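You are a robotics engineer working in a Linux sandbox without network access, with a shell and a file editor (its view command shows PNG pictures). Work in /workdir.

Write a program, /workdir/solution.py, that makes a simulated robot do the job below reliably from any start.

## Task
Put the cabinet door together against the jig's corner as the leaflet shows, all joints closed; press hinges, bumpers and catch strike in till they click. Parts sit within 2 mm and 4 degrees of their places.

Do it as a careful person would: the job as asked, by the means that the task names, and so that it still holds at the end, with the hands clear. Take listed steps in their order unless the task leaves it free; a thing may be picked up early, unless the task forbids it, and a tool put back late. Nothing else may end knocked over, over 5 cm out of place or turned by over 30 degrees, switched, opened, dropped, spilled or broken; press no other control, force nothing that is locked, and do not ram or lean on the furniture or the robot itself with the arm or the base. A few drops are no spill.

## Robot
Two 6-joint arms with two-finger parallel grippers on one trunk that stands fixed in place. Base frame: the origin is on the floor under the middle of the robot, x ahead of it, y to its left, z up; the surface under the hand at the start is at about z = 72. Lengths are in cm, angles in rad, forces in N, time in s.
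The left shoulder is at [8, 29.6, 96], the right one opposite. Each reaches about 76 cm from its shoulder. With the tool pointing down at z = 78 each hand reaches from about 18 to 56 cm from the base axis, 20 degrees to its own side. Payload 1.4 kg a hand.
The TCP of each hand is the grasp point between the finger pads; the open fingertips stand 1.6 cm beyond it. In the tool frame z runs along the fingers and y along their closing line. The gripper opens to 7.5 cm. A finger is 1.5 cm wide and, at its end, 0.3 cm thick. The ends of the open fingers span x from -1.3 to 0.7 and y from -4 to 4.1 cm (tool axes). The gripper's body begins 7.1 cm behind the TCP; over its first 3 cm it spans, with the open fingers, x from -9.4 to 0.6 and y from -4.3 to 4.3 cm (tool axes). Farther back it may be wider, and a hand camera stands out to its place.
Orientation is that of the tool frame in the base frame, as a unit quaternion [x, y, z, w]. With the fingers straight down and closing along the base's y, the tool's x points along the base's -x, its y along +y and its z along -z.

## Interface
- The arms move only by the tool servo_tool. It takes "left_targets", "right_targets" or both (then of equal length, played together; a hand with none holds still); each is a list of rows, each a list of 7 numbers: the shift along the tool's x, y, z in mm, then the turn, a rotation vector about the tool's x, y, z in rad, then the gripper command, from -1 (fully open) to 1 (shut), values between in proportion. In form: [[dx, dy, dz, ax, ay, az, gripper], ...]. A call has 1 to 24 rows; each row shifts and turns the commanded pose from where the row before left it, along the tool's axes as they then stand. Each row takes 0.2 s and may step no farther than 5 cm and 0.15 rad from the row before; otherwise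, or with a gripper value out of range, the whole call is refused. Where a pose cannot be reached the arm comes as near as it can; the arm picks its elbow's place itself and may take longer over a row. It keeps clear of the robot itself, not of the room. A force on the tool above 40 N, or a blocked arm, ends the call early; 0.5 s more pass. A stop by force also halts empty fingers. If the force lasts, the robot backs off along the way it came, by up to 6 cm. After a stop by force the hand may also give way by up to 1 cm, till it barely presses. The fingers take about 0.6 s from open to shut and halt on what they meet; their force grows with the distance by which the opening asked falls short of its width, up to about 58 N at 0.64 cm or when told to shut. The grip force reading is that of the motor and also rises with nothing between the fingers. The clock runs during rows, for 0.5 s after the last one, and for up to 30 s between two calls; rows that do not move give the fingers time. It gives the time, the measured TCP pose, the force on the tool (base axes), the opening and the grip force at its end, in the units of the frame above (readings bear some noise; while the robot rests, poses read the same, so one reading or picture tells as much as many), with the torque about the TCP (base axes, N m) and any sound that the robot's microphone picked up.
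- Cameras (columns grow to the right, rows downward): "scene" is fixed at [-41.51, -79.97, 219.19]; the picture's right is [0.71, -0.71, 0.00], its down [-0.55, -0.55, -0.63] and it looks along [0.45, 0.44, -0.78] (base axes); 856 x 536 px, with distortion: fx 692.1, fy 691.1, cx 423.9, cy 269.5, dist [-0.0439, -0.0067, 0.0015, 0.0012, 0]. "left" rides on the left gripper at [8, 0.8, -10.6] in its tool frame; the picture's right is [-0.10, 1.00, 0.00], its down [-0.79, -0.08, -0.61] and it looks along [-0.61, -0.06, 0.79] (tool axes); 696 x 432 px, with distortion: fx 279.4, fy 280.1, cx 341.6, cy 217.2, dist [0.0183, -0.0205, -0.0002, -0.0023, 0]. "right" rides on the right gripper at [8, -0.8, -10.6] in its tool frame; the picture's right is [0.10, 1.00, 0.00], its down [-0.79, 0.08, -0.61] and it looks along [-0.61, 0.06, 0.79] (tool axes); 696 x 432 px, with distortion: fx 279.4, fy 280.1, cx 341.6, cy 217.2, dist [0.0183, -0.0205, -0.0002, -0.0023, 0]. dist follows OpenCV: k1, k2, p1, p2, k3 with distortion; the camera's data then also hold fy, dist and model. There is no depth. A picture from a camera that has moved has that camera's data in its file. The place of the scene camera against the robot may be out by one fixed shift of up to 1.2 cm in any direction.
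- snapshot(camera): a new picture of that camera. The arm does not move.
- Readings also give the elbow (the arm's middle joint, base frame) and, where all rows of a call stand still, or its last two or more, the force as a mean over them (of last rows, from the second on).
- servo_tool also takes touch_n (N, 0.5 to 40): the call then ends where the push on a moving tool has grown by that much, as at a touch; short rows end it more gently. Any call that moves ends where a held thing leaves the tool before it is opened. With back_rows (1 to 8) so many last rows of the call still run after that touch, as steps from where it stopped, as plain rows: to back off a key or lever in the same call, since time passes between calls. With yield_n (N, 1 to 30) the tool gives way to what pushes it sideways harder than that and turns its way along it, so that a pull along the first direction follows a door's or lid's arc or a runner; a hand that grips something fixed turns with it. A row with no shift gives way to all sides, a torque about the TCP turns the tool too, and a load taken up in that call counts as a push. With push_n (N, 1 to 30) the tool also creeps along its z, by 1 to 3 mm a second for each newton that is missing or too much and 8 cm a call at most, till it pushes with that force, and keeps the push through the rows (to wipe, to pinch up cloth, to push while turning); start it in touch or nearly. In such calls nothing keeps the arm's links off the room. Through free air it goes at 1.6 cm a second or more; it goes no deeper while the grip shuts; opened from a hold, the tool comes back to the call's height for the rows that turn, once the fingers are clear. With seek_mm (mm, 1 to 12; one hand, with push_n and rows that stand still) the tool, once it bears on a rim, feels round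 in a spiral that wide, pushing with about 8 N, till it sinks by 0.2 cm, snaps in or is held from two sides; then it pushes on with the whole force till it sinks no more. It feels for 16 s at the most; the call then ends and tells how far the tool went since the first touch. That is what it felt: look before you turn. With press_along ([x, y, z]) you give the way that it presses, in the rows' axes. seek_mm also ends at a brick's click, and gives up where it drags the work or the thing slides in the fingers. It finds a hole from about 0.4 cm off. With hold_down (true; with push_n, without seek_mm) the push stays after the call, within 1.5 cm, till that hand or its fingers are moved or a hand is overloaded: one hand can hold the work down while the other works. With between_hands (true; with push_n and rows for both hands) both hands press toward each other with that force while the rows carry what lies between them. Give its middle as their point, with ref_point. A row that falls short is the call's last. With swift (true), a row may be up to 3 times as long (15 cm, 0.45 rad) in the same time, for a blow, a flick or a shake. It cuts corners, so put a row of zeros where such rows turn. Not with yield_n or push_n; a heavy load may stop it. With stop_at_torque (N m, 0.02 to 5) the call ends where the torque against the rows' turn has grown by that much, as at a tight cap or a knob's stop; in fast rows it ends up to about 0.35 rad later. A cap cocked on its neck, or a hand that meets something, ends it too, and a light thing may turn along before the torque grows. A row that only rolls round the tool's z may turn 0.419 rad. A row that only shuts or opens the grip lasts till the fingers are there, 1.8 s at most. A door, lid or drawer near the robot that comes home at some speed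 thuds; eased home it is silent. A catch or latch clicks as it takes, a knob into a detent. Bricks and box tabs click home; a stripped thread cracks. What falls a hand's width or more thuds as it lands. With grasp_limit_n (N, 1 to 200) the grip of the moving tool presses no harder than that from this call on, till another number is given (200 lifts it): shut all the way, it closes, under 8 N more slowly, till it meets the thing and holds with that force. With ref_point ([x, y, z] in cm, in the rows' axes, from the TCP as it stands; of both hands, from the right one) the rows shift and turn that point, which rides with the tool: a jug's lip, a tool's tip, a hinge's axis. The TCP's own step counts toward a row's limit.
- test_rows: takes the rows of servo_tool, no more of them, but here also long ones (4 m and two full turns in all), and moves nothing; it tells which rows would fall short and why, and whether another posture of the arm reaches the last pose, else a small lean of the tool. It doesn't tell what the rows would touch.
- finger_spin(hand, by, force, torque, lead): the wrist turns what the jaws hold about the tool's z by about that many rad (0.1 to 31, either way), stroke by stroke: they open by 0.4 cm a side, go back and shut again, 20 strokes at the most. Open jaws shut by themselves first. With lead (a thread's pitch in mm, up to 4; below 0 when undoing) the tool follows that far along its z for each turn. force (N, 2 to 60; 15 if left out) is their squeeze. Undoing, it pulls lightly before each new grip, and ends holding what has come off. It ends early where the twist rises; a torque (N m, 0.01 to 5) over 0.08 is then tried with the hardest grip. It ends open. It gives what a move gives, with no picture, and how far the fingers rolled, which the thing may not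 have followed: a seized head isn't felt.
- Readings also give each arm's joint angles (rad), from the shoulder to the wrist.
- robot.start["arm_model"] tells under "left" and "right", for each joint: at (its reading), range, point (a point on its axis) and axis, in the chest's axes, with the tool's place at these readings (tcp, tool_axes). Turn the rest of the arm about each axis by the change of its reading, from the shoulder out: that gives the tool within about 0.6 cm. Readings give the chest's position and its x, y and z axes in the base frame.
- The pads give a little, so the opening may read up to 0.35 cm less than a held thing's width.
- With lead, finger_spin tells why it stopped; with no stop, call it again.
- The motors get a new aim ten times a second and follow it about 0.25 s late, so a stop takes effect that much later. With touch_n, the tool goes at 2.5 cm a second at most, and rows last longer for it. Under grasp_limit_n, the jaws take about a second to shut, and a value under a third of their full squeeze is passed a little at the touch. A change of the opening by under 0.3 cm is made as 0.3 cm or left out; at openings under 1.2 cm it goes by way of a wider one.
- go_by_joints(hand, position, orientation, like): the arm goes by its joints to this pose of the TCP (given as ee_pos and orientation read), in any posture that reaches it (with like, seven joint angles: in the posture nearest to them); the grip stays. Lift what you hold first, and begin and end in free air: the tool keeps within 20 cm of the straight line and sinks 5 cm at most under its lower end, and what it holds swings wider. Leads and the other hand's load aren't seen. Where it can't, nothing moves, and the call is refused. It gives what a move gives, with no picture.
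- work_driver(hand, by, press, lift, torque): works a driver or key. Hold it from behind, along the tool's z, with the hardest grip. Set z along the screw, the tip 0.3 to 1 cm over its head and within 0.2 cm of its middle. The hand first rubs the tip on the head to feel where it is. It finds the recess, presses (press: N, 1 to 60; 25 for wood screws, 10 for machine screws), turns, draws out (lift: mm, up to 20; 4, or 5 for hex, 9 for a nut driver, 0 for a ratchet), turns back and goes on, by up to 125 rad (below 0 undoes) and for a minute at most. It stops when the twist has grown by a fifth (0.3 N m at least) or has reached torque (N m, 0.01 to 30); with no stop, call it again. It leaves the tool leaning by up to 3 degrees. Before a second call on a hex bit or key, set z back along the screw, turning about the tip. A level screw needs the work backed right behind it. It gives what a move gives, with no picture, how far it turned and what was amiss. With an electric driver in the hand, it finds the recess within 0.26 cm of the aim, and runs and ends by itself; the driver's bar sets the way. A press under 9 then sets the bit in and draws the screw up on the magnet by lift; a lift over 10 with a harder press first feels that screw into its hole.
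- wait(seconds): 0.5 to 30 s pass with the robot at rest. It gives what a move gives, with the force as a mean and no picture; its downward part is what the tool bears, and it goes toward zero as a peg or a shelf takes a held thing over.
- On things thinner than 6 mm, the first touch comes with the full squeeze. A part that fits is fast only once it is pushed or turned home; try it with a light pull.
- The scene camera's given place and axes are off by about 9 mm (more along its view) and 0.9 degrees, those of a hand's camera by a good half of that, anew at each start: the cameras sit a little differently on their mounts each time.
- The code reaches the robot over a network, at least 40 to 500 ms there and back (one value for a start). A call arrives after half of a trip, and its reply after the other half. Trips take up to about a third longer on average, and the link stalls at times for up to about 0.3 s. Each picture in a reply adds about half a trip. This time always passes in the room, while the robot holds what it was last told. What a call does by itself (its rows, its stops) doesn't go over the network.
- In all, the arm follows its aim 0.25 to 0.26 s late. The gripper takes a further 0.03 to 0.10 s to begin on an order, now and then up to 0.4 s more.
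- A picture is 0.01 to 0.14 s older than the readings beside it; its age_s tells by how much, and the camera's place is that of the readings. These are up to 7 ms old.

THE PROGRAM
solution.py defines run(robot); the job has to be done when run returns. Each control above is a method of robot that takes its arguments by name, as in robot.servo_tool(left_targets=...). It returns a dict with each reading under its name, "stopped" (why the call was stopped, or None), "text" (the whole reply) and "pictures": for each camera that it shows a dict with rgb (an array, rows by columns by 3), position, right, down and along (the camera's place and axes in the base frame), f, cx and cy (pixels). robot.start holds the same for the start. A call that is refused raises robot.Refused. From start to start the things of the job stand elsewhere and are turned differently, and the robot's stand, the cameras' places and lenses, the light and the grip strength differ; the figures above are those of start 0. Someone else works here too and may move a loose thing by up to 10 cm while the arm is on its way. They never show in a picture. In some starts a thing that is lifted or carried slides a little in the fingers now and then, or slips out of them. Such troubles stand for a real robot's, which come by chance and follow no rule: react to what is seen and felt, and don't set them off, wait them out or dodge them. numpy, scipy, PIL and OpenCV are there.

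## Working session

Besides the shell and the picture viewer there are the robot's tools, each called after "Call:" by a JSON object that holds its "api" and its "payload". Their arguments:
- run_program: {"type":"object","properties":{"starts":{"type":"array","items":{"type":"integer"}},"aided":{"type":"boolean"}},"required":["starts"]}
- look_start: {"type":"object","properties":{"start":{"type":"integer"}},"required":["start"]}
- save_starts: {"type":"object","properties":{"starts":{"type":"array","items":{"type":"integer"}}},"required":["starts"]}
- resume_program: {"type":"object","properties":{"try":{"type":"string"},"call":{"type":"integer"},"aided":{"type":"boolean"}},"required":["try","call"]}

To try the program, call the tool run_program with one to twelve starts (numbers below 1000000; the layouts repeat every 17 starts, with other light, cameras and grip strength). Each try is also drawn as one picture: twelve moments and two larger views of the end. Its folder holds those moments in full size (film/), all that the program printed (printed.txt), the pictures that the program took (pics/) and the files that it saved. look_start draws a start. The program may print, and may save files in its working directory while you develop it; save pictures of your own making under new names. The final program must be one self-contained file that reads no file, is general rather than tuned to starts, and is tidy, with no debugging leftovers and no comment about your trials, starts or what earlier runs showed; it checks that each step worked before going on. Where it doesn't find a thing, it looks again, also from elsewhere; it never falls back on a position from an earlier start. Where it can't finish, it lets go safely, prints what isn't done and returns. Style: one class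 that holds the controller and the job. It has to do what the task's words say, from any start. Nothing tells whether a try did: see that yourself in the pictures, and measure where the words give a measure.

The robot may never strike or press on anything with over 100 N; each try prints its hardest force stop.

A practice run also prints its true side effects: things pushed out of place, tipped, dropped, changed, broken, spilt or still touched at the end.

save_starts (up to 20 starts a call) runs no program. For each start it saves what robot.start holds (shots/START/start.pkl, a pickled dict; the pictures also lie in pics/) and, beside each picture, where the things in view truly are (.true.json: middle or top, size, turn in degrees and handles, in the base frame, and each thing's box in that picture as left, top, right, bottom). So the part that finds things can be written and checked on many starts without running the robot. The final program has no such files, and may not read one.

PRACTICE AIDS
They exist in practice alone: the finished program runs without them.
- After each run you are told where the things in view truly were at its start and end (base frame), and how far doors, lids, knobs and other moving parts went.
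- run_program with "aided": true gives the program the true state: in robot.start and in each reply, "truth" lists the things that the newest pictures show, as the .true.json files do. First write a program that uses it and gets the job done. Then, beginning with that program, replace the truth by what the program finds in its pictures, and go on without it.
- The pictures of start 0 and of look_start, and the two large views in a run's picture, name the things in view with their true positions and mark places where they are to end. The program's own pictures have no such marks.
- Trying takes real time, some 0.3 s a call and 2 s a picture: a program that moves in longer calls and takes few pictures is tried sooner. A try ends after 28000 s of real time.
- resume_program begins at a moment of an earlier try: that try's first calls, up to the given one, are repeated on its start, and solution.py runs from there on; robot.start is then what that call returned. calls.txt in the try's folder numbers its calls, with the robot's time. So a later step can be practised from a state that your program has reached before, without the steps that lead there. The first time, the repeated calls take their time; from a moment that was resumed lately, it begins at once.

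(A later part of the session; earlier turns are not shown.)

```bash
cd /workdir/dev; cat src/50_class.py; cat devrun.py
```

```text
# ---------------------------------------------------------------- the job

# Where the left hand looks from at first (x, y, z, yaw, pitch, lean); the right one does the same 50 cm to the right.
SURVEY = np.array([[30, 50, 86, 15, -8, 0], [45, 50, 87, 0, 25, 0], [40, 44, 86, -50, 10, 0], [30, 36, 92, -10, -20, 25],
                   [45, 28, 90, 0, 15, 0], [42, 20, 86, 40, 35, 0], [46, 12, 88, -15, 20, -20], [32, 12, 87, -65, -10, 0],
                   [28, 22, 88, 0, -22, 0], [36, 30, 88, 65, -5, 0], [40, 38, 86, -15, 42, -15]])
SWEEP = np.array([[-15, 20, 0], [8, 20, 0], [-13, -14, 0], [8, -38, 0], [10, -54, 0], [-2, -56, 0], [-15, -54, 0]])
RAY = unit(np.array([-8, 0, 11.6]))  # in the tool's axes, the line of sight to the fingertips
SIGHT = np.array([-0.33, 0, 0.944])  # in the tool's axes, the line of sight that passes just under the fingertips
BENCH_LOW, BENCH_HIGH = np.array([-28, -67]), np.array([20, 31])


class DoorJob:
    def __init__(self, robot):
        self.robot, self.clicks, self.pops, self.step = robot, 0, 0, None
        self.troubles = RuntimeError, ValueError, cv2.error, robot.Refused
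        self.arms = self.left, self.right = [SimpleNamespace(
            hand=hand, state=np.r_[JOINT_ERRORS.ravel(), np.zeros(12)], mount=drawn_mount(hand), bench=None, joints=None,
            drift=np.zeros(6), lead=np.zeros(6), trim=np.zeros(6), force=np.zeros(3), point=FINGERTIP, asked=FULL_OPENING,
            held=None, grasp=None, origin=None, parked=False)
            for hand in HANDS]
        self.read(robot.start)
        for arm in self.arms:
            arm.command = arm.reading
        self.things, self.anchors, self.wall, self.surveyed = [], [], None, False
        self.clutter = np.full(np.round((MAP_HIGH - MAP_LOW) / CELL).astype(int), BENCH, np.float32)

    # ------------------------------------------------------------ controller

    def read(self, reply):
        """Takes in a reply. The joints' readings are coarser than the tool's, so they are worked out from that."""
        for arm in self.arms:
            hand = arm.hand
            reading = pose(reply[f"{hand}_ee_pos"], Rotation.from_quat(reply[f"{hand}_orientation"]).as_rotvec())
            by_joints = forward(hand, np.delete(reply[f"{hand}_joint angles"], 2))[-1]
            arm.reading = nudged(reading, twist_between(reading, by_joints) * np.repeat([0, 0.5], 3))
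            joints = inverse(hand, arm.reading)
            if arm.joints is not None:
                arm.drift = np.clip(arm.drift + (joints - arm.joints) / 0.004, -1, 1)
            arm.joints, arm.terms = joints, error_terms(arm, joints, arm.force)
            arm.tool = true_frames(hand, arm.state, joints, arm.terms)[-1]
            arm.opening = reply[f"{hand}_opening"]
            if arm.held:
                arm.held.pose = arm.tool @ inv(arm.grasp)
        self.reply = reply
        heard = reply.get("text", "").partition("heard:")[2].partition("\n")[0]
        self.clicks += "snap" in heard or "click" in heard
        self.pops += "pop" in heard

    def play(self, *moves, **options):
        """Plays paths of commanded poses, given as (arm, path); true if nothing stopped them."""
        rows = {}
        for arm, path in moves:
            steps = inv(np.concatenate([[arm.command], path[:-1]])) @ path
            grip = np.full(len(path), 1 - 2 * arm.asked / FULL_OPENING)
            rows[f"{arm.hand}_targets"] = np.column_stack([10 * steps[:, :3, 3], rotvec(steps), grip]).tolist()
        for first in range(0, len(path), 24):
            self.read(self.robot.servo_tool(**{key: part[first:first + 24] for key, part in rows.items()}, **options))
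            stopped = (self.reply["stopped"] or any(words in self.reply["text"] for words in ("out of reach", "commanded pose"))
                       or any(arm.held and arm.opening < 0.5 for arm, _ in moves))
            if stopped:
                self.note("STOPPED", self.reply["stopped"])
                break
        for arm, path in moves:
            arm.command = path[-1]
            if stopped:
                self.anchor(arm)
        return not stopped

    def anchor(self, arm):
        """Makes the commanded pose known again after a call that was cut short, by setting it to where the tool is."""
        arm.command, arm.lead, arm.force = arm.reading, np.zeros(6), np.zeros(3)
        try:
            self.read(self.robot.go_by_joints(
                hand=arm.hand, position=arm.reading[:3, 3].tolist(), like=list(self.reply[f"{arm.hand}_joint angles"]),
                orientation=Rotation.from_matrix(arm.reading[:3, :3]).as_quat().tolist()))
        except self.robot.Refused as error:
            self.note("anchor refused", error)
            arm.trim = np.zeros(6)

    def commands(self, arm, path, force):
        """What to command so that the tool truly follows a path and comes to exert a force: the joints are soft."""
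        joints, forces = joints_for(arm, path), np.linspace(arm.force, force, len(path))
        joints -= (error_terms(arm, joints, forces)[:, 1:] * arm.state[6:18].reshape(2, 6)).sum(1)
        give = bearing(arm, forward(arm.hand, joints), forces) / STIFFNESS
        for step, target in zip(np.diff(joints, axis=0), joints[1:]):
            arm.lead = np.clip(arm.lead + 3 * step, -FRICTION, FRICTION)
            target += arm.lead + arm.trim
        arm.force = np.array(force, float)
        return forward(arm.hand, np.clip(joints + give, *LIMITS + [[0.01], [-0.01]])[1:])[:, -1]

    def move(self, *ways, pace=4.0, force=(0, 0, 0), **options):
        """Moves each arm through its true poses, given as (arm, pose, ...), at so many cm a row; true unless stopped."""
        paths = [[arm.tool] for arm, *_ in ways]
        for leg in range(1, len(ways[0])):
            for count in itertools.count(1 + int(length((force - ways[0][0].force) * [1, 1, 0.25]))):
                parts = [between(way[0], path[-1], way[leg], eased(count)) for way, path in zip(ways, paths)]
                steps = np.concatenate([inv(part[:-1]) @ part[1:] for part in parts])
                swings = np.concatenate([np.diff(joints_for(way[0], part)[:, :4], axis=0) for way, part in zip(ways, parts)])
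                turn = max(length(rotvec(steps)).max(), np.abs(swings).max())
                if length(steps[:, :3, 3]).max() <= pace and turn <= min(0.12, pace / 15) or count > 70:
                    break
            for path, part in zip(paths, parts):
                path.extend(part[1:])
        moves = [(way[0], self.commands(way[0], np.array(path), force)) for way, path in zip(ways, paths)]
        moves = [(arm, np.concatenate([path, path[[-1, -1]]])) for arm, path in moves]
        for arm, _ in moves:
            arm.parked = False
        return self.play(*((arm, reachable_steps(arm.command, path)) for arm, path in moves), **options)

    def settle(self, arm, goal, tolerance=0.12):
        """Corrects a free arm till its tool is at the goal; returns how far off it stays."""
        for _ in range(6):
            error = twist_between(arm.tool, goal)
            if length(error * np.repeat([1, 4], 3)) < tolerance or length(error[:3]) > 1.5:
                break
            arm.trim = np.clip(arm.trim + 0.55 * (joints_for(arm, goal) - joints_for(arm, arm.tool)), -0.04, 0.04)
            self.move((arm, goal))
        return length(arm.tool[:3, 3] - goal[:3, 3])

    def set_fingers(self, opening, *arms, **options):
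        for arm in arms:
            arm.asked = float(np.clip(opening, 0, FULL_OPENING))
        self.play(*((arm, np.array([arm.command] * 3)) for arm in arms), **options)

    def rest(self, arm):
        for _ in range(4):
            before = arm.reading
            self.read(self.robot.wait(seconds=0.5))
            if length(before[:3, 3] - arm.reading[:3, 3]) < 0.1:
                break
            self.note("restless", length(before[:3, 3] - arm.reading[:3, 3]))

    def snapshot(self, arm):
        """A view from a hand's camera, once the arm has come to rest."""
        self.rest(arm)
        picture = self.robot.snapshot(camera=arm.hand)["pictures"][arm.hand]
        lens = np.array([[picture["f"], 0, picture["cx"] - 0.5], [0, picture["fy"], picture["cy"] - 0.5], [0, 0, 1]])
        view = SimpleNamespace(hand=arm.hand, rgb=picture["rgb"], lens=lens, distortion=np.array(picture["dist"], float),
                               joints=arm.joints, terms=arm.terms, opening=arm.opening, pose=arm.tool @ arm.mount)
        view.clear = clear_of_gripper(view, arm.mount)
        if arm.bench is not None:
            view.tones = toned(view.rgb, arm.bench)
        return view

    # ------------------------------------------------------------ calibration and survey

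    def calibrate_cameras(self):
        """Finds how each camera sits on its hand, by the fingers' outline against the wall."""
        least = dict.fromkeys(HANDS, np.inf)
        for height, pitch in ((104, 68), (110, 80), (101, 58)):
            self.move((self.left, aimed(40, 40, height, 0, pitch)), (self.right, aimed(40, -25, height, 0, pitch)))
            views = []
            for opening in (FULL_OPENING, 4):
                self.set_fingers(opening, *self.arms)
                views.append([self.snapshot(arm) for arm in self.arms])
            for arm, own in zip(self.arms, zip(*views)):
                twist, misfit = mount_from_fingers(arm.hand, own)
                self.note("fingers", arm.hand, round(misfit, 2))
                if misfit < least[arm.hand]:
                    least[arm.hand], arm.state[18:24], arm.mount = misfit, twist, nudged(drawn_mount(arm.hand), twist)
            if max(least.values()) < 0.6:
                break

    def calibrate_arms(self):
        """Finds each arm's errors and the jig, whose frame is the world from here on."""
        self.set_fingers(0, *self.arms)
        for shift in ([0, 0, 0], [1, -4, 3], [-2, 4, 5]):
            views = []
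            for stand in pose(shift) @ np.array([aimed(*row) for row in SURVEY]):
                self.move((self.left, stand), (self.right, pose(-50 * Y) @ stand))
                views.append([self.snapshot(arm) for arm in self.arms])
                if all(self.locate_jig(arm, list(own)) for arm, own in zip(self.arms, zip(*views))):
                    for arm in self.arms:
                        self.register(arm)
                    return
        raise RuntimeError("the jig isn't seen")

    def locate_jig(self, arm, views):
        """Works out an arm's errors from its views of the bench; true if they then show the jig."""
        arm.views = views
        arm.prior, arm.information = calibration(views, arm.state[18:24], 73)
        for view, camera in zip(views, modelled_cameras(views, arm.prior)[0]):
            view.pose = camera
        side = 25 * HANDS[arm.hand]
        arm.bench = bench_tone(views, plane([25, side - 30], [62, side + 30], 0.7, 72))
        for view in views:
            view.tones = toned(view.rgb, arm.bench)
        jig, share = find_jig(views)
        self.note("jig", arm.hand, round(share, 2), jig[:3, 3])
        arm.prior[24:30] = np.r_[inv(jig)[:3, 3], rotvec(inv(jig))]
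        arm.information[24:30, 24:30] = np.diag(np.repeat([1, 0.015], 3) ** -2)
        return share > 0.5

    def register(self, arm, boards=()):
        """Improves an arm's calibration by the edges of the jig and of these boards in its first views."""
        things = [(JIG, np.eye(4), np.zeros((0, 6)))] + [(thing.kind, thing.pose, freedom_of(thing.kind, thing.pose)) for thing in boards]
        state = registration(arm.views, arm.prior, arm.information, things)
        arm.state, arm.mount = state[:30], nudged(drawn_mount(arm.hand), state[18:24])
        self.read(self.reply)
import os; os.environ['OPENBLAS_NUM_THREADS']='1'
import pickle,time,sys,io,json,zlib
import numpy as np,cv2
cv2.setNumThreads(1)
import door
from door import *
np.set_printoptions(precision=2,suppress=True,linewidth=220)
KINDS={v.name:v for v in vars(door).values() if isinstance(v,SimpleNamespace) and hasattr(v,'pieces')}
T0=time.time();LIMIT=[8500];SEEN={}
class Late(BaseException): pass
class Rec:
    def __init__(s,robot,n=0):
        s._r=robot; s.start=robot.start; s.Refused=robot.Refused; s.n=n; s.log=[]
    def __getattr__(s,name):
        f=getattr(s._r,name)
        def g(**kw):
            if time.time()-T0>LIMIT[0]: LIMIT[0]=1e9; raise Late
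            r=f(**kw); s.n+=1
            odd=[l for l in r.get('text','').split('\n') if l and name!='snapshot' and not l.startswith(('stops so far','left_','right_','chest ','time'))]
            odd=[l for l in odd if SEEN.setdefault(l[:14],[]).append(0) or len(SEEN[l[:14]])<3 or any(w in l for w in ('heard','stopped','reach','commanded','short'))]
            if odd: print('  [%s] TEXT'%r.get('time'),' | '.join(odd)[:300])
            return r
        return g
class P(pickle.Pickler):
    def persistent_id(s,o):
        if isinstance(o,SimpleNamespace) and hasattr(o,'pieces') and KINDS.get(getattr(o,'name',0)) is o: return o.name
        if isinstance(o,Rec): return 'robot'
class U(pickle.Unpickler):
    def persistent_load(s,i): return None if i=='robot' else KINDS[i]
def dump(o,f):
    with open(f,'wb') as h: P(h).dump(o)
def undump(f): return U(open(f,'rb')).load()
def save(job,name):
    d=dict(job.__dict__); d.pop('troubles'); d['reply']={k:v for k,v in d['reply'].items() if k!='pictures'}
    if name!='cal':
        for a in job.arms: a.views=[]
    dump((job.robot.n,d),f'ck_{name}.pkl'); print('CHECKPOINT',name,'call',job.robot.n,'t',job.reply.get('time'))
def restore(path,robot,cls=DoorJob):
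    n,d=undump(path); job=cls.__new__(cls); job.__dict__.update(d); job.robot=Rec(robot,n) if robot is not None else None
    for a in job.arms:
        for k,v in dict(force=np.zeros(3),point=FINGERTIP,origin=None).items(): a.__dict__.setdefault(k,v)
    job.__dict__.setdefault('surveyed',True); job.__dict__.setdefault('clicks',0); job.__dict__.setdefault('pops',0); job.__dict__.setdefault('step',None)
    job.__dict__.setdefault('anchors',job.things[:1])
    for t in job.things: t.__dict__.setdefault('riders',[]); t.__dict__.setdefault('home',False); t.__dict__.setdefault('tried',[]); t.__dict__.setdefault('clicked',False)
    for t in job.things:
        if 'goal' not in t.__dict__: t.goal=min((g for k,g,_,_ in DOOR if k is t.kind),key=lambda g:length((g-t.pose)[:3,3]),default=None) if t.home else None
    job.troubles=(RuntimeError,ValueError,cv2.error)+((robot.Refused,) if robot is not None else ())
    if robot is not None: job.read(robot.start)
    return job
def layout(robot):
    """which of the 17 layouts, by the folder's name"""
    i=int(os.getcwd().split('start')[-1])%17
    return i,pickle.load(open('/workdir/dev/lay.pkl','rb'))[i]
def things(j):
    for t in j.things[2:]: print('  ',t.kind.name,apply(t.pose,[t.kind.middle])[0],'z',t.pose[:3,2],'yaw %.0f'%np.degrees(np.arctan2(t.pose[1,1],t.pose[0,1])))
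def door7(robot):
    j=restore('/workdir/runs/022_start7/ck_d.pkl',robot);k=restore('/workdir/runs/025_start7/ck_cal.pkl',None)
    j.wall=k.wall;j.clutter=k.clutter;j.things+=[t for t in k.things if t.kind.rims is None]
    j.all(CATCH_STILE)[0].pose=pose([-20.25,-14,.95]);j.all(HINGE_STILE)[0].pose=pose([-2.75,-14,.95])
    return j
def ck(j,name): j.read(j.robot.wait(seconds=.5)); save(j,name)
def keep(j):
    """keeps the data of all views; the pictures are in pics/"""
    snap=DoorJob.snapshot
    def s(self,arm):
        v=snap(self,arm)
        with open('views.pkl','ab') as h: P(h).dump(({k:x for k,x in vars(v).items() if k not in('rgb','tones','clear')},arm.bench,arm.mount,[(t.kind,t.pose.copy(),t.home) for t in self.things],self.reply['time']))
        return v
    DoorJob.snapshot=s
    def note(self,*w):
        print(f"[{self.reply['time']:.0f}]",*w)
        if w[0]=='FAILED' and 'RuntimeError' not in w[1]: traceback.print_exc(file=sys.stdout)
    DoorJob.note=note
    DoorJob.checkpoint=lambda self,name:(ck(self,name),print('  cpu %.0f rss %d'%(time.process_time(),resource.getrusage(0).ru_maxrss//1024)),things(self) if name in('cal','x') else 0)
import resource,glob,traceback
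def views(run):
    """[(view,things,time)], pictures loaded on demand by load(view)"""
    out=[];h=open(f'/workdir/runs/{run}/views.pkl','rb')
    pics=sorted(glob.glob(f'/workdir/runs/{run}/pics/*.png'),key=lambda f:int(f.split('/')[-1].split('_')[0]))
    while True:
        try: d,bench,mount,ts,t=U(h).load()
        except EOFError: break
        v=SimpleNamespace(**d,bench=bench,mount=mount,time=t,things=[SimpleNamespace(kind=k,pose=f,home=o,riders=[],tried=[]) for k,f,o in ts]);out.append(v)
    for v,f in zip(out[::-1],pics[::-1]): v.file=f
    return out
def load(v):
    if not hasattr(v,'rgb'):
        v.rgb=cv2.imread(v.file)[:,:,::-1].copy();v.clear=clear_of_gripper(v,v.mount)
        if v.bench is not None: v.tones=toned(v.rgb,v.bench)
    return v
def whole(robot):
    j=DoorJob(Rec(robot)); keep(j)
    try: j.run()
    except (Exception,Late):
        traceback.print_exc(file=sys.stdout); ck(j,'crash')
    print('\n'*40+'END cpu %.0f wall %.0f'%(time.process_time(),time.time()-T0),'home',''.join(t.kind.name[0] for t in j.things if t.home))
```

```bash
cd /workdir/dev; cp -r src src_bak14; cat q6.py; echo ------; cat p6.py; echo -----; cat ed.py; cat build.sh
```

```text
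import sys; sys.argv=sys.argv[:1]
exec(open('p6.py').read())
QUIET=()
j=restore('/workdir/runs/042_start88/ck_h1.pkl',None); j.robot=Fake(j);j.troubles=(RuntimeError,)
for a in j.arms: a.command=a.reading;a.trim*=0;a.held=None;a.asked=a.opening
j.read(j.robot.rep()); things(j)
t=[t for t in j.all(HINGE) if not t.home][0]
stile=j.all(HINGE_STILE)[0]; goals=pose([[0,0,0]])@stile.pose@pose([.5,-8,.95])
def lie(x,y,zx,zy): return pose([x,y,BENCH])@turned(Z,np.degrees(np.arctan2(-zy,-zx)))@HINGE.rests[1]
for P in (lie(16.1,-54.5,-.65,-.72),lie(13.27,-54.5,-.65,-.72),lie(13.3,-55.8,-.65,-.72),lie(12,-55,-.65,-.72),lie(10.55,-56.75,-.35,-.9),lie(10.2,-56,.33,-.9),lie(6.76,-57.4,.74,-.6),*[pose([11.85,-53.44,BENCH])@turned(Z,a)@HINGE.rests[0] for a in (0,45,80,135)]):
    t.pose=P;t.tried=[]; print('##',P[:3,3],P[:3,2]); t0=time.time()
    s=j.plan(t,goals,np.zeros(1))
    if s is None: s=j.plan(t,goals,np.zeros(1),False,np.arange(-60,61,10),3)
    print('   ',s is not None,'%.1f s'%(time.time()-t0))
------
# whole job on a kinematic fake robot: plans and routes
from p2 import *
import door as D
D.FRICTION[:]=0; D.marks_seen=lambda *a:1
class Fake:
    class Refused(Exception): pass
    def __init__(s,j):
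        s.j=j;s.t=0;s.n=0;s.p={a.hand:a.reading for a in j.arms};s.o={a.hand:a.opening for a in j.arms};s.w={};s.heard=''
    def rep(s):
        r=dict(stopped=None,time=s.t,text=s.heard);s.heard='';s.n+=1;s.t+=.3
        for h,p in s.p.items():
            r[h+'_ee_pos']=p[:3,3];r[h+'_orientation']=Rotation.from_matrix(p[:3,:3]).as_quat();r[h+'_joint angles']=np.insert(inverse(h,p),2,0);r[h+'_opening']=s.o[h];r[h+'_ft_force']=0
        return r
    def servo_tool(s,**kw):
        for h in HANDS:
            rows=kw.get(h+'_targets')
            if rows is None: continue
            for r in np.array(rows):
                assert length(r[:3])<=50 and length(r[3:6])<=.15
                s.p[h]=s.p[h]@pose(r[:3]/10,r[3:6])
                if slack(inverse(h,s.p[h]))<0: print('   !!UNREACH',h,inverse(h,s.p[h]))
            s.o[h]=(1-r[6])/2*7.5
            if s.o[h]<.01: s.o[h]=s.w.get(h,0)
            else: s.w.pop(h,0) if not s.picking else 0
            n=len(rows)
        s.t+=.5+.2*n
        return s.rep()
    picking=False
    def wait(s,seconds): s.t+=seconds; return s.rep()
    def go_by_joints(s,**k): return s.rep()
QUIET=('  fit',' closed',' in hand',' put',' at',' touched',' swept',' wiggled',' press',' pushed','  short','SEATED',' ground',' dragged',' jab',' push')
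DoorJob.note=lambda s,*w:0 if w[0].startswith(QUIET) else print('  [%.0f]'%s.robot.t,*w)
DoorJob.snapshot=lambda s,a:(s.robot.wait(1.5),SimpleNamespace(pose=np.eye(4)))[1]
DoorJob.refit=lambda s,t,*a,**k:t.pose
DoorJob.correction=lambda s,*a:np.eye(4)
DoorJob.find_again=lambda s,t:s.look(t.pose[:3,3],24,2)
def wrap(name,f):
    o=getattr(DoorJob,name); setattr(DoorJob,name,lambda s,*a,**k:f(o,s,*a,**k))
def pick(o,s,t,step):
    s.robot.w[step.arm.hand]=step.width-.1; s.robot.picking=True
    try: return o(s,t,step)
    finally: s.robot.picking=False
wrap('pick',pick)
def touch(o,s,arm,tool): s.descend(arm,tool,1); return 0
wrap('touch',touch)
def push(o,s,t,way,force):
    p=t.pose;o(s,t,way,force); d=(t.goal-p)[:3,3]; shift_to(t,pose(d*way+way[0]*d*Z)@p)
wrap('push',push)
def drag(o,s,t,sh): p=t.pose;print('   DRAG',sh);o(s,t,sh);t.pose=pose(sh)@p
wrap('drag',drag)
def insert(o,s,step,stile,seat):
    p=stile.pose;s.travel(step.arm,s.hover(step.arm,step.release@step.arm.grasp,3));s.descend(step.arm,step.release@step.arm.grasp,1)
wrap('insert',insert)
def bear(o,s,arm,tool):
    give=np.abs(bearing(arm,forward(arm.hand,joints_for(arm,tool)),Z)/STIFFNESS).max(); print('     static %.0f N'%(.16/give),'q3 %.2f'%arm.joints[2])
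    s.clicks+=not arm.held
wrap('bear_down',bear)
oroute=D.route
def route(arm,relief,goal,load):
    t0=time.time();way=oroute(arm,relief,goal,load); dt=time.time()-t0
    path=np.concatenate([between(arm,*p,np.linspace(0,1,25)) for p in zip(way,way[1:])])
    r=room(arm,relief,path,arm.opening,load,0,True); away=length(twist_between(np.array([arm.tool,goal])[:,None],path)*np.repeat([1,12],3)).min(0)
    bad=np.minimum(.45,.2*away-.3)-r
    if bad.max()>0.25 or dt>4: print('     ROUTE',arm.hand,'short %.2f at %d/%d away %.1f room %.2f'%(bad.max(),bad.argmax(),len(path),away[bad.argmax()],r[bad.argmax()]),arm.tool[:3,3],goal[:3,3],'dt %.1f'%dt,'held' if arm.held else '')
    return way
D.route=route
REAL={int(f.split('start')[1].split('/')[0])%17:f for f in sorted(glob.glob('/workdir/runs/0[345][0-9]_start*/ck_clear.pkl')) if f.split('/')[3]>='037'}
REAL={**{int(f[9:-4]):f for f in glob.glob('cache/cal*.pkl')},**{k:f for k,f in REAL.items() if f.split('/')[3]>='040'}}
for i in map(int,sys.argv[1:]):
    if i in REAL: j=restore(REAL[i],None)
    else:
        j=synth(i,False); j.clutter[(j.clutter<4)]=BENCH; j.anchors=j.things[:1]
        if len(j.all(PLANK))<3: j.things.append(thing_at(PLANK,pose([-15,15,-.3])))
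        for t in j.things: t.home=False
    print('layout',i,CORN[i],'real' if i in REAL else '',flush=True); t0=time.time()
    j.robot=Fake(j);j.troubles=(RuntimeError,)
    for a in j.arms: a.command=a.reading;a.trim*=0;a.held=None;a.asked=a.opening
    j.read(j.robot.rep())
    try:
        j.clear_jig(); j.build(); j.fit_hardware(); j.close_up()
        for a in j.arms: j.park(a)
    except RuntimeError as e: print('FAIL',e)
    print('cpu %.0f'%(time.time()-t0),'calls',j.robot.n,'t %.0f'%j.robot.t,flush=True)
-----
import re
D='/workdir/dev/src/'
def sub(f,a,b,n=1):
    s=open(D+f).read(); assert a in s,(f,a); open(D+f,'w').write(s.replace(a,b) if n==0 else s.replace(a,b,n))
def fn(f,name,new):
    """replace a function or method by name"""
    s=open(D+f).read()
    m=re.search(r'^( *)(@staticmethod\n *)?def '+name+r'\(.*?(?=^\1(?:def |@|# ---|class |[A-Z_]+[ ,].*=)|^[^ \n]|\Z)',s,re.S|re.M); assert m,(f,name)
    tail=m[0][len(m[0].rstrip('\n')):]
    open(D+f,'w').write(s[:m.start()]+(new.strip('\n')+tail if new.strip() else '')+s[m.end():])
def add(f,new):
    s=open(D+f).read(); open(D+f,'w').write(s.rstrip('\n')+'\n'+new.rstrip('\n')+'\n')
cat /workdir/dev/src/*.py > /workdir/dev/door.py
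```

```bash
cd /workdir/dev; cat src/20_pictures.py src/25_fit.py
```

```text
# ---------------------------------------------------------------- pictures

BENCH_TONE = np.float32([55, 100, 128])
# By material: how its tones step at its outline, from outside to inside.
TINTS = {WOOD: [2, 0, 0], WHITE: [1, 0.5, 0], PLATE: [2, 0, 0], METAL: [0, 1, 0], RUBBER: [-0.3, 1, 0]}


def pixels(view, local):
    """Where points given in the camera's frame appear in its picture."""
    depth = np.maximum(local[..., 2], 0.5)
    x, y = local[..., 0] / depth, local[..., 1] / depth
    k1, k2, p1, p2 = view.distortion[:4].tolist()
    r = x * x + y * y
    fade = 3.2 / np.maximum(r, 3.2)
    gain = 1 + fade * r * (k1 + fade * r * k2)
    (fx, _, cx), (_, fy, cy) = view.lens[:2].tolist()
    return np.stack([fx * (x * gain + fade * (2 * p1 * x * y + p2 * (r + 2 * x * x))) + cx,
                     fy * (y * gain + fade * (p1 * (r + 2 * y * y) + 2 * p2 * x * y)) + cy], -1).astype(np.float32)


def sample(image, spots, mode=cv2.INTER_LINEAR):
    """The image's values at these pixel positions; zero outside it."""
    flat = spots.reshape(-1, 2).astype(np.float32)
    padded = np.concatenate([flat, np.zeros((1024 - len(flat) % 1024, 2), np.float32)]).reshape(-1, 1024, 2)
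    values = cv2.remap(image, padded, None, mode).reshape(-1, *image.shape[2:])[:len(flat)]
    return values.reshape(spots.shape[:-1] + image.shape[2:])


def project(view, points):
    """Pixels of base-frame points, and which of them the picture shows clear of the gripper."""
    back = inv(view.pose).astype(points.dtype)
    local = points @ back[:3, :3].T + back[:3, 3]
    spots = pixels(view, local)
    return spots, (local[..., 2] > 1) & (sample(view.clear, spots, cv2.INTER_NEAREST) > 0)


def rays(view, spots):
    """Directions of these pixels in the camera's frame, at unit depth."""
    flat = cv2.undistortPointsIter(np.asarray(spots, float).reshape(-1, 1, 2), view.lens, view.distortion, None, None,
                                   (cv2.TERM_CRITERIA_COUNT, 20, 0)).reshape(-1, 2)
    return np.column_stack([flat, np.ones(len(flat))])


def paint(image, view, pieces, value, margin=0):
    """Fills in the outlines of convex pieces given in the camera's frame."""
    for piece in pieces:
        outline = cv2.convexHull(np.round(pixels(view, piece) * 8).astype(np.int32))
        cv2.fillConvexPoly(image, outline, value, shift=3)
        if margin:
            cv2.polylines(image, [outline], True, value, 2 * margin, shift=3)
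    return image


def clear_of_gripper(view, mount):
    """The mask of pixels that show neither the camera's own gripper nor the lens's rim."""
    rows, columns = view.rgb.shape[:2]
    mask = np.zeros((rows, columns), np.uint8)
    cv2.circle(mask, (columns // 2, rows // 2), int(1.3 * view.lens[0, 0]), 1, -1)
    mask[:2], mask[-2:], mask[:, :2], mask[:, -2:] = 0, 0, 0, 0
    pieces = [side for i in range(len(FINGER) - 1) for side in finger_points(view.opening, FINGER[i:i + 2])]
    pieces.append(grid([-9.4, 0.8], [-4.6, 4.6], [-9, -6.3]))
    return paint(mask, view, [apply(inv(mount), piece) for piece in pieces], 0, margin=3)


def log_tones(rgb):
    """Brightness, blueness and greenness, as logarithms: a shadow changes the first one alone."""
    logs = np.log(rgb.astype(np.float32) + 6)
    return logs @ np.array([[1 / 3, -1, -0.5], [1 / 3, 0, 1], [1 / 3, 1, -0.5]], np.float32)


def bench_tone(views, points):
    """The log_tones of the bench top, the brownest thing among these points, as one camera sees it."""
    sights = [(view, *project(view, points)) for view in views]
    tones = log_tones(np.concatenate([sample(cv2.blur(view.rgb, (3, 3)), spots[seen]) for view, spots, seen in sights]))
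    brown = np.abs(tones[:, 1] - np.percentile(tones[:, 1], 12)) < 0.06
    return np.median(tones[brown], 0)


def toned(rgb, bench):
    """The picture in brightness, blueness and greenness, scaled so that the bench top reads BENCH_TONE."""
    tones = log_tones(cv2.GaussianBlur(rgb.astype(np.float32), (0, 0), 0.6)) - bench
    tones[..., 0] = np.exp(tones[..., 0]) - 1
    return np.clip(BENCH_TONE + 0.5 + tones * np.float32([BENCH_TONE[0], 100, 100]), 0, 255).astype(np.uint8)


def likeness(tones, colour):
    """From 0 to 1, how much these tones look like that material."""
    light, blue, green = np.moveaxis(tones.astype(np.float32) - BENCH_TONE, -1, 0)

    def above(values, low, high):
        return np.clip((values - low) / (high - low), 0, 1)

    if colour == TABLE:
        return above(blue, 30, 15) * above(green, -11, -6)
    if colour == WOOD:
        return above(light + blue, -10, 90) * above(blue, 48, 36)
    if colour == WHITE:
        return above(light, 5, 50) * above(blue, 30, 45)
    if colour == PLATE:
        return above(green, -4, -10) * above(light, 10, -15)
    if colour == METAL:
        return above(blue - 22 * above(light, 5, -25), 25, 45)
    return above(blue + 25 * above(light, -39, -48), 45, 70) * above(light, 10, -10)


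def plane(low, high, step, z):
    """A level grid of points, x along the rows and y along the columns."""
    xs, ys = np.arange(low[0], high[0], step), np.arange(low[1], high[1], step)
    return grid(xs, ys, [z]).astype(np.float32).reshape(len(xs), len(ys), 3)


# ---------------------------------------------------------------- calibration

def outline_distance(rgb):
    """Signed distance in pixels to the outline of the dark gripper before a light wall, at threefold size."""
    grey = cv2.resize(rgb.mean(2, dtype=np.float32), None, fx=3, fy=3, interpolation=cv2.INTER_CUBIC)
    rows, columns = grey.shape
    split = cv2.threshold(grey[rows // 2:, columns // 5:-columns // 5].clip(0, 255).astype(np.uint8), 0, 1, cv2.THRESH_OTSU)[0]
    low, high = (cv2.blur(spread(grey, np.ones((25, 25))), (9, 9)) for spread in (cv2.erode, cv2.dilate))
    dark = grey < np.where((low < split) & (high > split) & (high - low > 70), (low + high) / 2, split)
    outlines = cv2.findContours(dark.astype(np.uint8), cv2.RETR_EXTERNAL, cv2.CHAIN_APPROX_NONE)[0]
    gripper = max(outlines, key=lambda outline: cv2.pointPolygonTest(outline, (columns / 2, 0.95 * rows), True))
    inside = cv2.drawContours(np.zeros(dark.shape, np.uint8), [gripper], -1, 1, -1)
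    distance = cv2.distanceTransform(1 - inside, cv2.DIST_L2, 5) - cv2.distanceTransform(inside, cv2.DIST_L2, 5)
    return cv2.GaussianBlur(distance + inside - np.float32(0.5), (0, 0), 1.2) / 3


def mount_from_fingers(hand, views):
    """The twist from the drawn to the true camera mount by the fingers' outline, and the misfit in pixels."""
    maps = [outline_distance(view.rgb) for view in views]
    along = np.linspace(0, 1, 7)[:, None, None]
    edges = FINGER_EDGES[:, 1:4] * (1 - along) + FINGER_EDGES[:, 4:] * along

    def misfit(scaled):
        back, parts = inv(nudged(drawn_mount(hand), scaled * MOUNT_SPREAD)), []
        for view, distance in zip(views, maps):
            points = (edges + FINGER_EDGES[:, :1] * view.opening / 2 * Y).reshape(-1, 3) * [1, HANDS[hand], 1]
            spots = pixels(view, apply(back, points)) * 3 + 1
            parts.append(ndimage.map_coordinates(distance, spots.T[::-1], order=1, mode="nearest"))
        return np.concatenate(parts + [0.3 * scaled])

    def slopes(scaled):
        return optimize.approx_fprime(scaled, misfit, 0.01)

    fit = optimize.least_squares(misfit, np.zeros(6), slopes, loss="soft_l1", f_scale=0.5)
    return fit.x * MOUNT_SPREAD, np.percentile(np.abs(fit.fun), 80)


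def matched_features(views, level):
    """Features of the bench in all views: the view and the ray of each, and the pairs that look alike."""
    sift = cv2.SIFT_create(contrastThreshold=0.015, edgeThreshold=6, enable_precise_upscale=True)
    found = []
    for view in views:
        y = view.pose[1, 3]
        points = plane([14, y - 33], [76, y + 33], 0.12, level)
        spots, seen = project(view, points)
        flat = sample(cv2.cvtColor(view.rgb, cv2.COLOR_RGB2GRAY), spots, cv2.INTER_CUBIC)
        keys = sift.detect(flat, cv2.erode(seen.astype(np.uint8), np.ones((11, 11))))
        keys = [cv2.KeyPoint(*key.pt, key.size, 0, key.response, key.octave)
                for key in {key.pt: key for key in keys if key.size < 12}.values()]
        looks = sift.compute(flat, keys)[1]
        at = np.array([key.pt for key in keys])
        places = points[0, 0] + np.column_stack([at[:, ::-1] * 0.12, np.zeros(len(at))])
        found.append((places, rays(view, project(view, places)[0]), np.sqrt(looks / looks.sum(1, keepdims=True))))
    first = np.cumsum([0] + [len(places) for places, _, _ in found])
    pairs = []
    for (i, a), (j, b) in itertools.combinations(enumerate(found), 2):
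        alike = (a[2] @ b[2].T) * (length(a[0][:, None] - b[0]) < 8)
        rows, best = np.arange(len(alike)), alike.argmax(1)
        second, top = np.partition(alike, -2)[:, -2:].T
        good = (alike.argmax(0)[best] == rows) & (top > 0.9) & (1 - top < 0.55 * (1 - second))
        if good.sum() >= 8:
            pairs.append(np.column_stack([first[i] + rows[good], first[j] + best[good]]))
    owners = np.repeat(np.arange(len(views)), np.diff(first))
    return owners, np.concatenate([ray for _, ray, _ in found]), np.concatenate(pairs)


def true_frames(hand, state, joints, terms):
    """The frames of forward by a calibration state: the joints' errors, the camera mount's, then the robot's pose."""
    return pose(state[24:27], state[27:30]) @ forward(hand, joints + (terms * state[:18].reshape(3, 6)).sum(-2))


def modelled_cameras(views, state):
    """Camera poses and their derivatives by the state, which goes on with a small twist for each view."""
    hand, terms = views[0].hand, np.array([view.terms for view in views])
    frames = true_frames(hand, state, np.array([view.joints for view in views]), terms)
    cameras = frames[:, -1] @ nudged(drawn_mount(hand), state[18:24])
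    by_joints = np.tile(jacobian(hand, frames, cameras[:, :3, 3]).transpose(0, 2, 1), 3) * terms.reshape(-1, 1, 18)
    by_base = [carried(state[24:27], camera[:3, 3]) for camera in cameras]
    slopes = np.concatenate([by_joints, np.kron(np.eye(2), frames[:, -1, :3, :3]), by_base], 2).reshape(-1, 30)
    return nudged(cameras, state[30:].reshape(-1, 6)), np.hstack([slopes, np.eye(len(slopes))])


def adjust_bundle(views, state, prior, spread, sightings, level, level_spread, scales):
    """Fits the state and the landmarks to sightings (view, landmark, ray).

    Returns them, the state's information matrix and each sighting's misfit in pixels.
    """
    owners, marks, directions = sightings
    count, rows, focal = marks.max() + 1, np.arange(len(marks) + 1), views[0].lens[0, 0]
    cameras = modelled_cameras(views, state)[0][owners]
    sight = np.einsum("nij,nj->ni", cameras[:, :3, :3], directions)
    hits = cameras[:, :3, 3] + sight * ((level - cameras[:, 2, 3]) / sight[:, 2])[:, None]
    points = np.column_stack([np.bincount(marks, column) / np.bincount(marks) for column in hits.T])
    for scale in scales:
        cameras, slopes = modelled_cameras(views, state)
        turn, reach = cameras[owners, :3, :3], points[marks] - cameras[owners, :3, 3]
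        local = np.einsum("nji,nj->ni", turn, reach)
        image = local[:, :2] / local[:, 2:]
        error = (directions[:, :2] - image) * focal
        weight = 2 / scale / np.sqrt(1 + (length(error) / scale) ** 2)
        by_point = (np.eye(3)[:2] - image[:, :, None] * Z) @ turn.transpose(0, 2, 1)
        by_point *= (weight * focal / local[:, 2])[:, None, None]
        by_camera = np.concatenate([-by_point, np.cross(by_point, reach[:, None])], 2)
        blocks = np.tile(np.diag([0.01, 0.01, level_spread ** -2]), (count, 1, 1))
        np.add.at(blocks, marks, by_point.transpose(0, 2, 1) @ by_point)
        undo = sparse.bsr_matrix((np.linalg.inv(blocks), np.arange(count), np.arange(count + 1)))
        by_point = sparse.bsr_matrix((by_point, marks, rows))
        by_camera = sparse.bsr_matrix((by_camera, owners, rows), (2 * len(marks), 6 * len(views)))
        pull, mixed = (error * weight[:, None]).ravel(), by_camera.T @ by_point
        point_pull = by_point.T @ pull + np.outer(level - points[:, 2], Z).ravel() / level_spread ** 2
        normal = slopes.T @ (by_camera.T @ by_camera - mixed @ undo @ mixed.T).toarray() @ slopes
        drive = slopes.T @ (by_camera.T @ pull - mixed @ (undo @ point_pull))
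        normal += np.diag(spread ** -2)
        step = np.linalg.solve(normal, drive + (prior - state) / spread ** 2)
        state = state + step
        points += (undo @ (point_pull - mixed.T @ (slopes @ step))).reshape(-1, 3)
    return state, points, normal, length(error)


def calibration(views, mount, level):
    """The state of modelled_cameras that explains how the bench looks in one arm's views, and its information matrix."""
    prior = np.r_[JOINT_ERRORS.ravel(), mount, np.zeros(6 + 6 * len(views))]
    spread = np.r_[JOINT_ERROR_SPREAD.ravel(), np.repeat([0.015, 0.0007, 1e-5, 1e-6], 3), np.tile(VIEW_SPREAD, len(views))]
    owners, directions, pairs = matched_features(views, level)
    ends = pairs.ravel()
    sightings = owners[ends], np.arange(len(ends)) // 2, directions[ends]
    state, points, _, misfit = adjust_bundle(views, prior, prior, spread, sightings, level, 1.0, np.geomspace(60, 3, 9))
    pairs = pairs[(misfit.reshape(-1, 2).max(1) < 2.5) & (np.abs(points[:, 2] - level) < 3)]
    tracks = connected_components(sparse.coo_matrix((np.ones(len(pairs)), pairs.T), (len(owners),) * 2), False)[1]
    sizes, seen_from = np.bincount(tracks), np.bincount(np.unique(np.column_stack([tracks, owners]), axis=0)[:, 0])
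    keep = ((sizes >= 3) & (sizes == seen_from))[tracks]
    sightings = owners[keep], np.unique(tracks[keep], return_inverse=True)[1], directions[keep]
    scales = np.r_[np.geomspace(4, 0.6, 6), [0.6] * 5]
    state, _, information, _ = adjust_bundle(views, state, prior, spread, sightings, level, 100.0, scales)
    information[24:30] = information[:, 24:30] = 0
    return state, information
# ---------------------------------------------------------------- fitting a part's edges to pictures

def silhouette(view, pieces, local):
    """Points and directions, in the part's frame, along the outline of its convex pieces at this pose."""
    flats = [pixels(view, apply(local, piece)) for piece in pieces]
    hulls = [cv2.convexHull(flat, clockwise=True, returnPoints=False)[:, 0] for flat in flats]
    rows = []
    for i, (piece, flat, hull) in enumerate(zip(pieces, flats, hulls)):
        ring = np.append(hull, hull[0])
        travelled = np.r_[0, np.cumsum(length(np.diff(flat[ring], axis=0)))]
        marks = np.arange(1, travelled[-1], max(3, travelled[-1] / 60))
        side = np.searchsorted(travelled, marks) - 1
        direction = np.diff(piece[ring], axis=0)[side]
        points = piece[ring[side]] + direction * ((marks - travelled[side]) / np.diff(travelled)[side])[:, None]
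        spots, outside = pixels(view, apply(local, points)), np.ones(len(points), bool)
        for j, other in enumerate(hulls):
            if j != i:
                corners = flats[j][other]
                inward = unit(np.roll(corners, -1, 0) - corners)[:, ::-1] * [1, -1]
                outside &= ((spots[:, None] - corners) * inward).sum(2).min(1) < -1
        rows.append(np.stack([points, unit(direction)], 1)[outside])
    return np.concatenate(rows)


def edge_matches(view, kind, frame, reach):
    """Looks across each visible edge of the model, this many cm either way, for steps in the picture's tones.

    Returns the edges, their pixels and outward normals, and for each its steps' offsets and strengths.
    """
    local = inv(view.pose) @ frame
    edges = silhouette(view, kind.pieces, local) if kind.rims is None else kind.rims
    edges = edges[project(view, apply(frame, edges[:, 0]))[1]]
    spots = pixels(view, apply(local, edges[:, 0]))
    along = unit(pixels(view, apply(local, edges[:, 0] + 0.05 * edges[:, 1])) - spots)
    normals = along[:, ::-1] * [-1, 1]
    span = np.clip(reach * view.lens[0, 0] / length(local[:3, 3]), 3, 24)
    offsets = np.arange(-round(span) - 1, round(span) + 1.1, 0.5)
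    lines = spots[:, None] + normals[:, None] * offsets[:, None]
    profile = np.mean([sample(view.tones, lines + along[:, None] * k) for k in (-1.2, 0, 1.2)], 0, np.float32)
    steps = (profile[:, :-3] - profile[:, 3:]) / 1.5
    # The lens blurs in linear light, so an edge lies nearer to its bright side than the steepest step does.
    light = profile[:, :-3, 0] + profile[:, 3:, 0]
    steps[..., 0] *= 1.1 * light / (ndimage.maximum_filter1d(light, 11) + 1)
    slope = np.maximum(steps @ TINTS[kind.colour], 0.4 * length(steps))
    before, peak, after = slope[:, :-2], slope[:, 1:-1], slope[:, 2:]
    strength = peak ** 3 / (peak ** 3 + 8 ** 3) * (peak >= before) * (peak > after)
    strength *= sample(view.clear, lines[:, 2:-3], cv2.INTER_NEAREST)
    if kind.rims is not None:
        strength[:, 1:] *= np.cumprod(1 - 0.6 * strength, 1)[:, :-1]
    found = offsets[2:-3] + 0.25 + 0.25 * np.clip((after - before) / (2 * peak - before - after + 1e-6), -1, 1)
    return edges, spots, normals, found, strength


def edge_equations(view, frame, matches, blur):
    """Normal equations for the twist that takes the frame's edges to their matches, and which are there already."""
    edges, spots, normals, found, strength = matches
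    points = apply(frame, edges[:, 0])
    local = apply(inv(view.pose), points)
    scale = view.lens[0, 0] / length(local)[:, None]
    gaps = found - ((pixels(view, local) - spots) * normals).sum(1, keepdims=True)
    likely = strength * np.exp(-0.5 * (gaps / np.maximum(blur * scale, 0.8)) ** 2)
    weight = likely.sum(1) / (likely.sum(1) + 0.1) / (1 + (0.06 * scale[:, 0]) ** 2)
    error = (likely * gaps).sum(1) / (likely.sum(1) + 1e-9)
    across = np.column_stack([normals, -(normals * local[:, :2]).sum(1) / local[:, 2]]) @ view.pose[:3, :3].T
    rows = np.column_stack([across, np.cross(points - frame[:3, 3], across)]) * view.lens[0, 0] / local[:, 2:]
    hits = np.minimum(2 * (strength * (np.abs(gaps) < np.maximum(1.2, 0.07 * scale))).sum(1), 1)
    return rows.T * weight @ rows, rows.T @ (weight * error), hits


def stages(reach):
    """How far edges are looked for, and how widely their matches are then weighed, from coarse to fine."""
    return (reach, np.array([0.6, 0.4, 0.25]) * reach), (reach / 2, np.array([0.15, 0.08, 0.05]) * reach), (0.15, [0.02] * 2)


def fit_edges(kind, guess, views, freedom, reach=0.6):
    """The pose near the guess at which the model's edges lie on the pictures', and the share of them that do.

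    The rows of freedom are the twists by which the guess may be off. A board's long sides fit even where it has slid
    along them, so the share is no more than its ends and holes allow.
    """
    state = np.zeros(len(freedom))
    for span, blurs in stages(reach):
        matches = [edge_matches(view, kind, nudged(guess, state @ freedom), span) for view in views]
        for blur in blurs:
            frame = nudged(guess, state @ freedom)
            normal, drive, hits = zip(*(edge_equations(view, frame, *pair, blur) for view, *pair in zip(views, matches)))
            normal = freedom @ sum(normal) @ freedom.T + np.eye(len(state))
            state = state + np.linalg.solve(normal, freedom @ sum(drive) - state)
    hits, edges = np.concatenate(hits), np.concatenate([match[0] for match in matches])
    ends = hits[np.abs(edges[:, 1] @ kind.lengthwise) < 0.7]
    return nudged(guess, state @ freedom), min(hits.sum() / (len(hits) + 5), 0.2 + (ends.sum() + 1) / (len(ends) + 1))


def best_fit(kind, guesses, views, freedom, reach):
    return max((fit_edges(kind, guess, views, freedom, reach) for guess in guesses), key=lambda fit: fit[1])


def consensus(kind, guess, views, freedom):
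    """The mean of the fits to each view alone, and their least share; that is 0 if they differ by more than the views' errors."""
    frames, shares = zip(*(fit_edges(kind, guess, [view], freedom) for view in views))
    twists = twist_between(guess, np.array(frames))
    return nudged(guess, twists.mean(0)), min(shares) * (length(np.ptp(twists, axis=0) * np.repeat([1, 8], 3)) < 0.45)


def loose(shift, height, tilt, yaw):
    """How far a pose may be off: level shift and height in cm, tilt and yaw in degrees."""
    return np.diag([shift, shift, height, *np.radians([tilt, tilt, yaw])])


def registration(views, prior, information, things):
    """The calibration state that also puts the edges of things (kind, pose, freedom) where the views show them."""
    ends = np.cumsum([len(prior)] + [len(freedom) for _, _, freedom in things])
    information = linalg.block_diag(information, np.eye(ends[-1] - ends[0]))
    state = prior = np.r_[prior, np.zeros(ends[-1] - ends[0])]
    columns = np.eye(len(state))
    for span, blurs in stages(0.5):
        matches = {}
        for blur in blurs:
            cameras, slopes = modelled_cameras(views, state[:ends[0]])
            normal, drive = information.copy(), information @ (prior - state)
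            for (i, view), (j, (kind, guess, freedom)) in itertools.product(enumerate(views), enumerate(things)):
                own = freedom.T @ columns[ends[j]:ends[j + 1]]
                view.pose, frame = cameras[i], nudged(guess, own @ state)
                if (i, j) not in matches:
                    matches[i, j] = edge_matches(view, kind, frame, span)
                square, pull, _ = edge_equations(view, frame, matches[i, j], blur)
                rows = own - carried(view.pose[:3, 3], frame[:3, 3]) @ slopes[6 * i:6 * i + 6] @ columns[:ends[0]]
                normal += rows.T @ square @ rows
                drive += rows.T @ pull
            state = state + np.linalg.solve(normal, drive)
    return state[:ends[0]]
```

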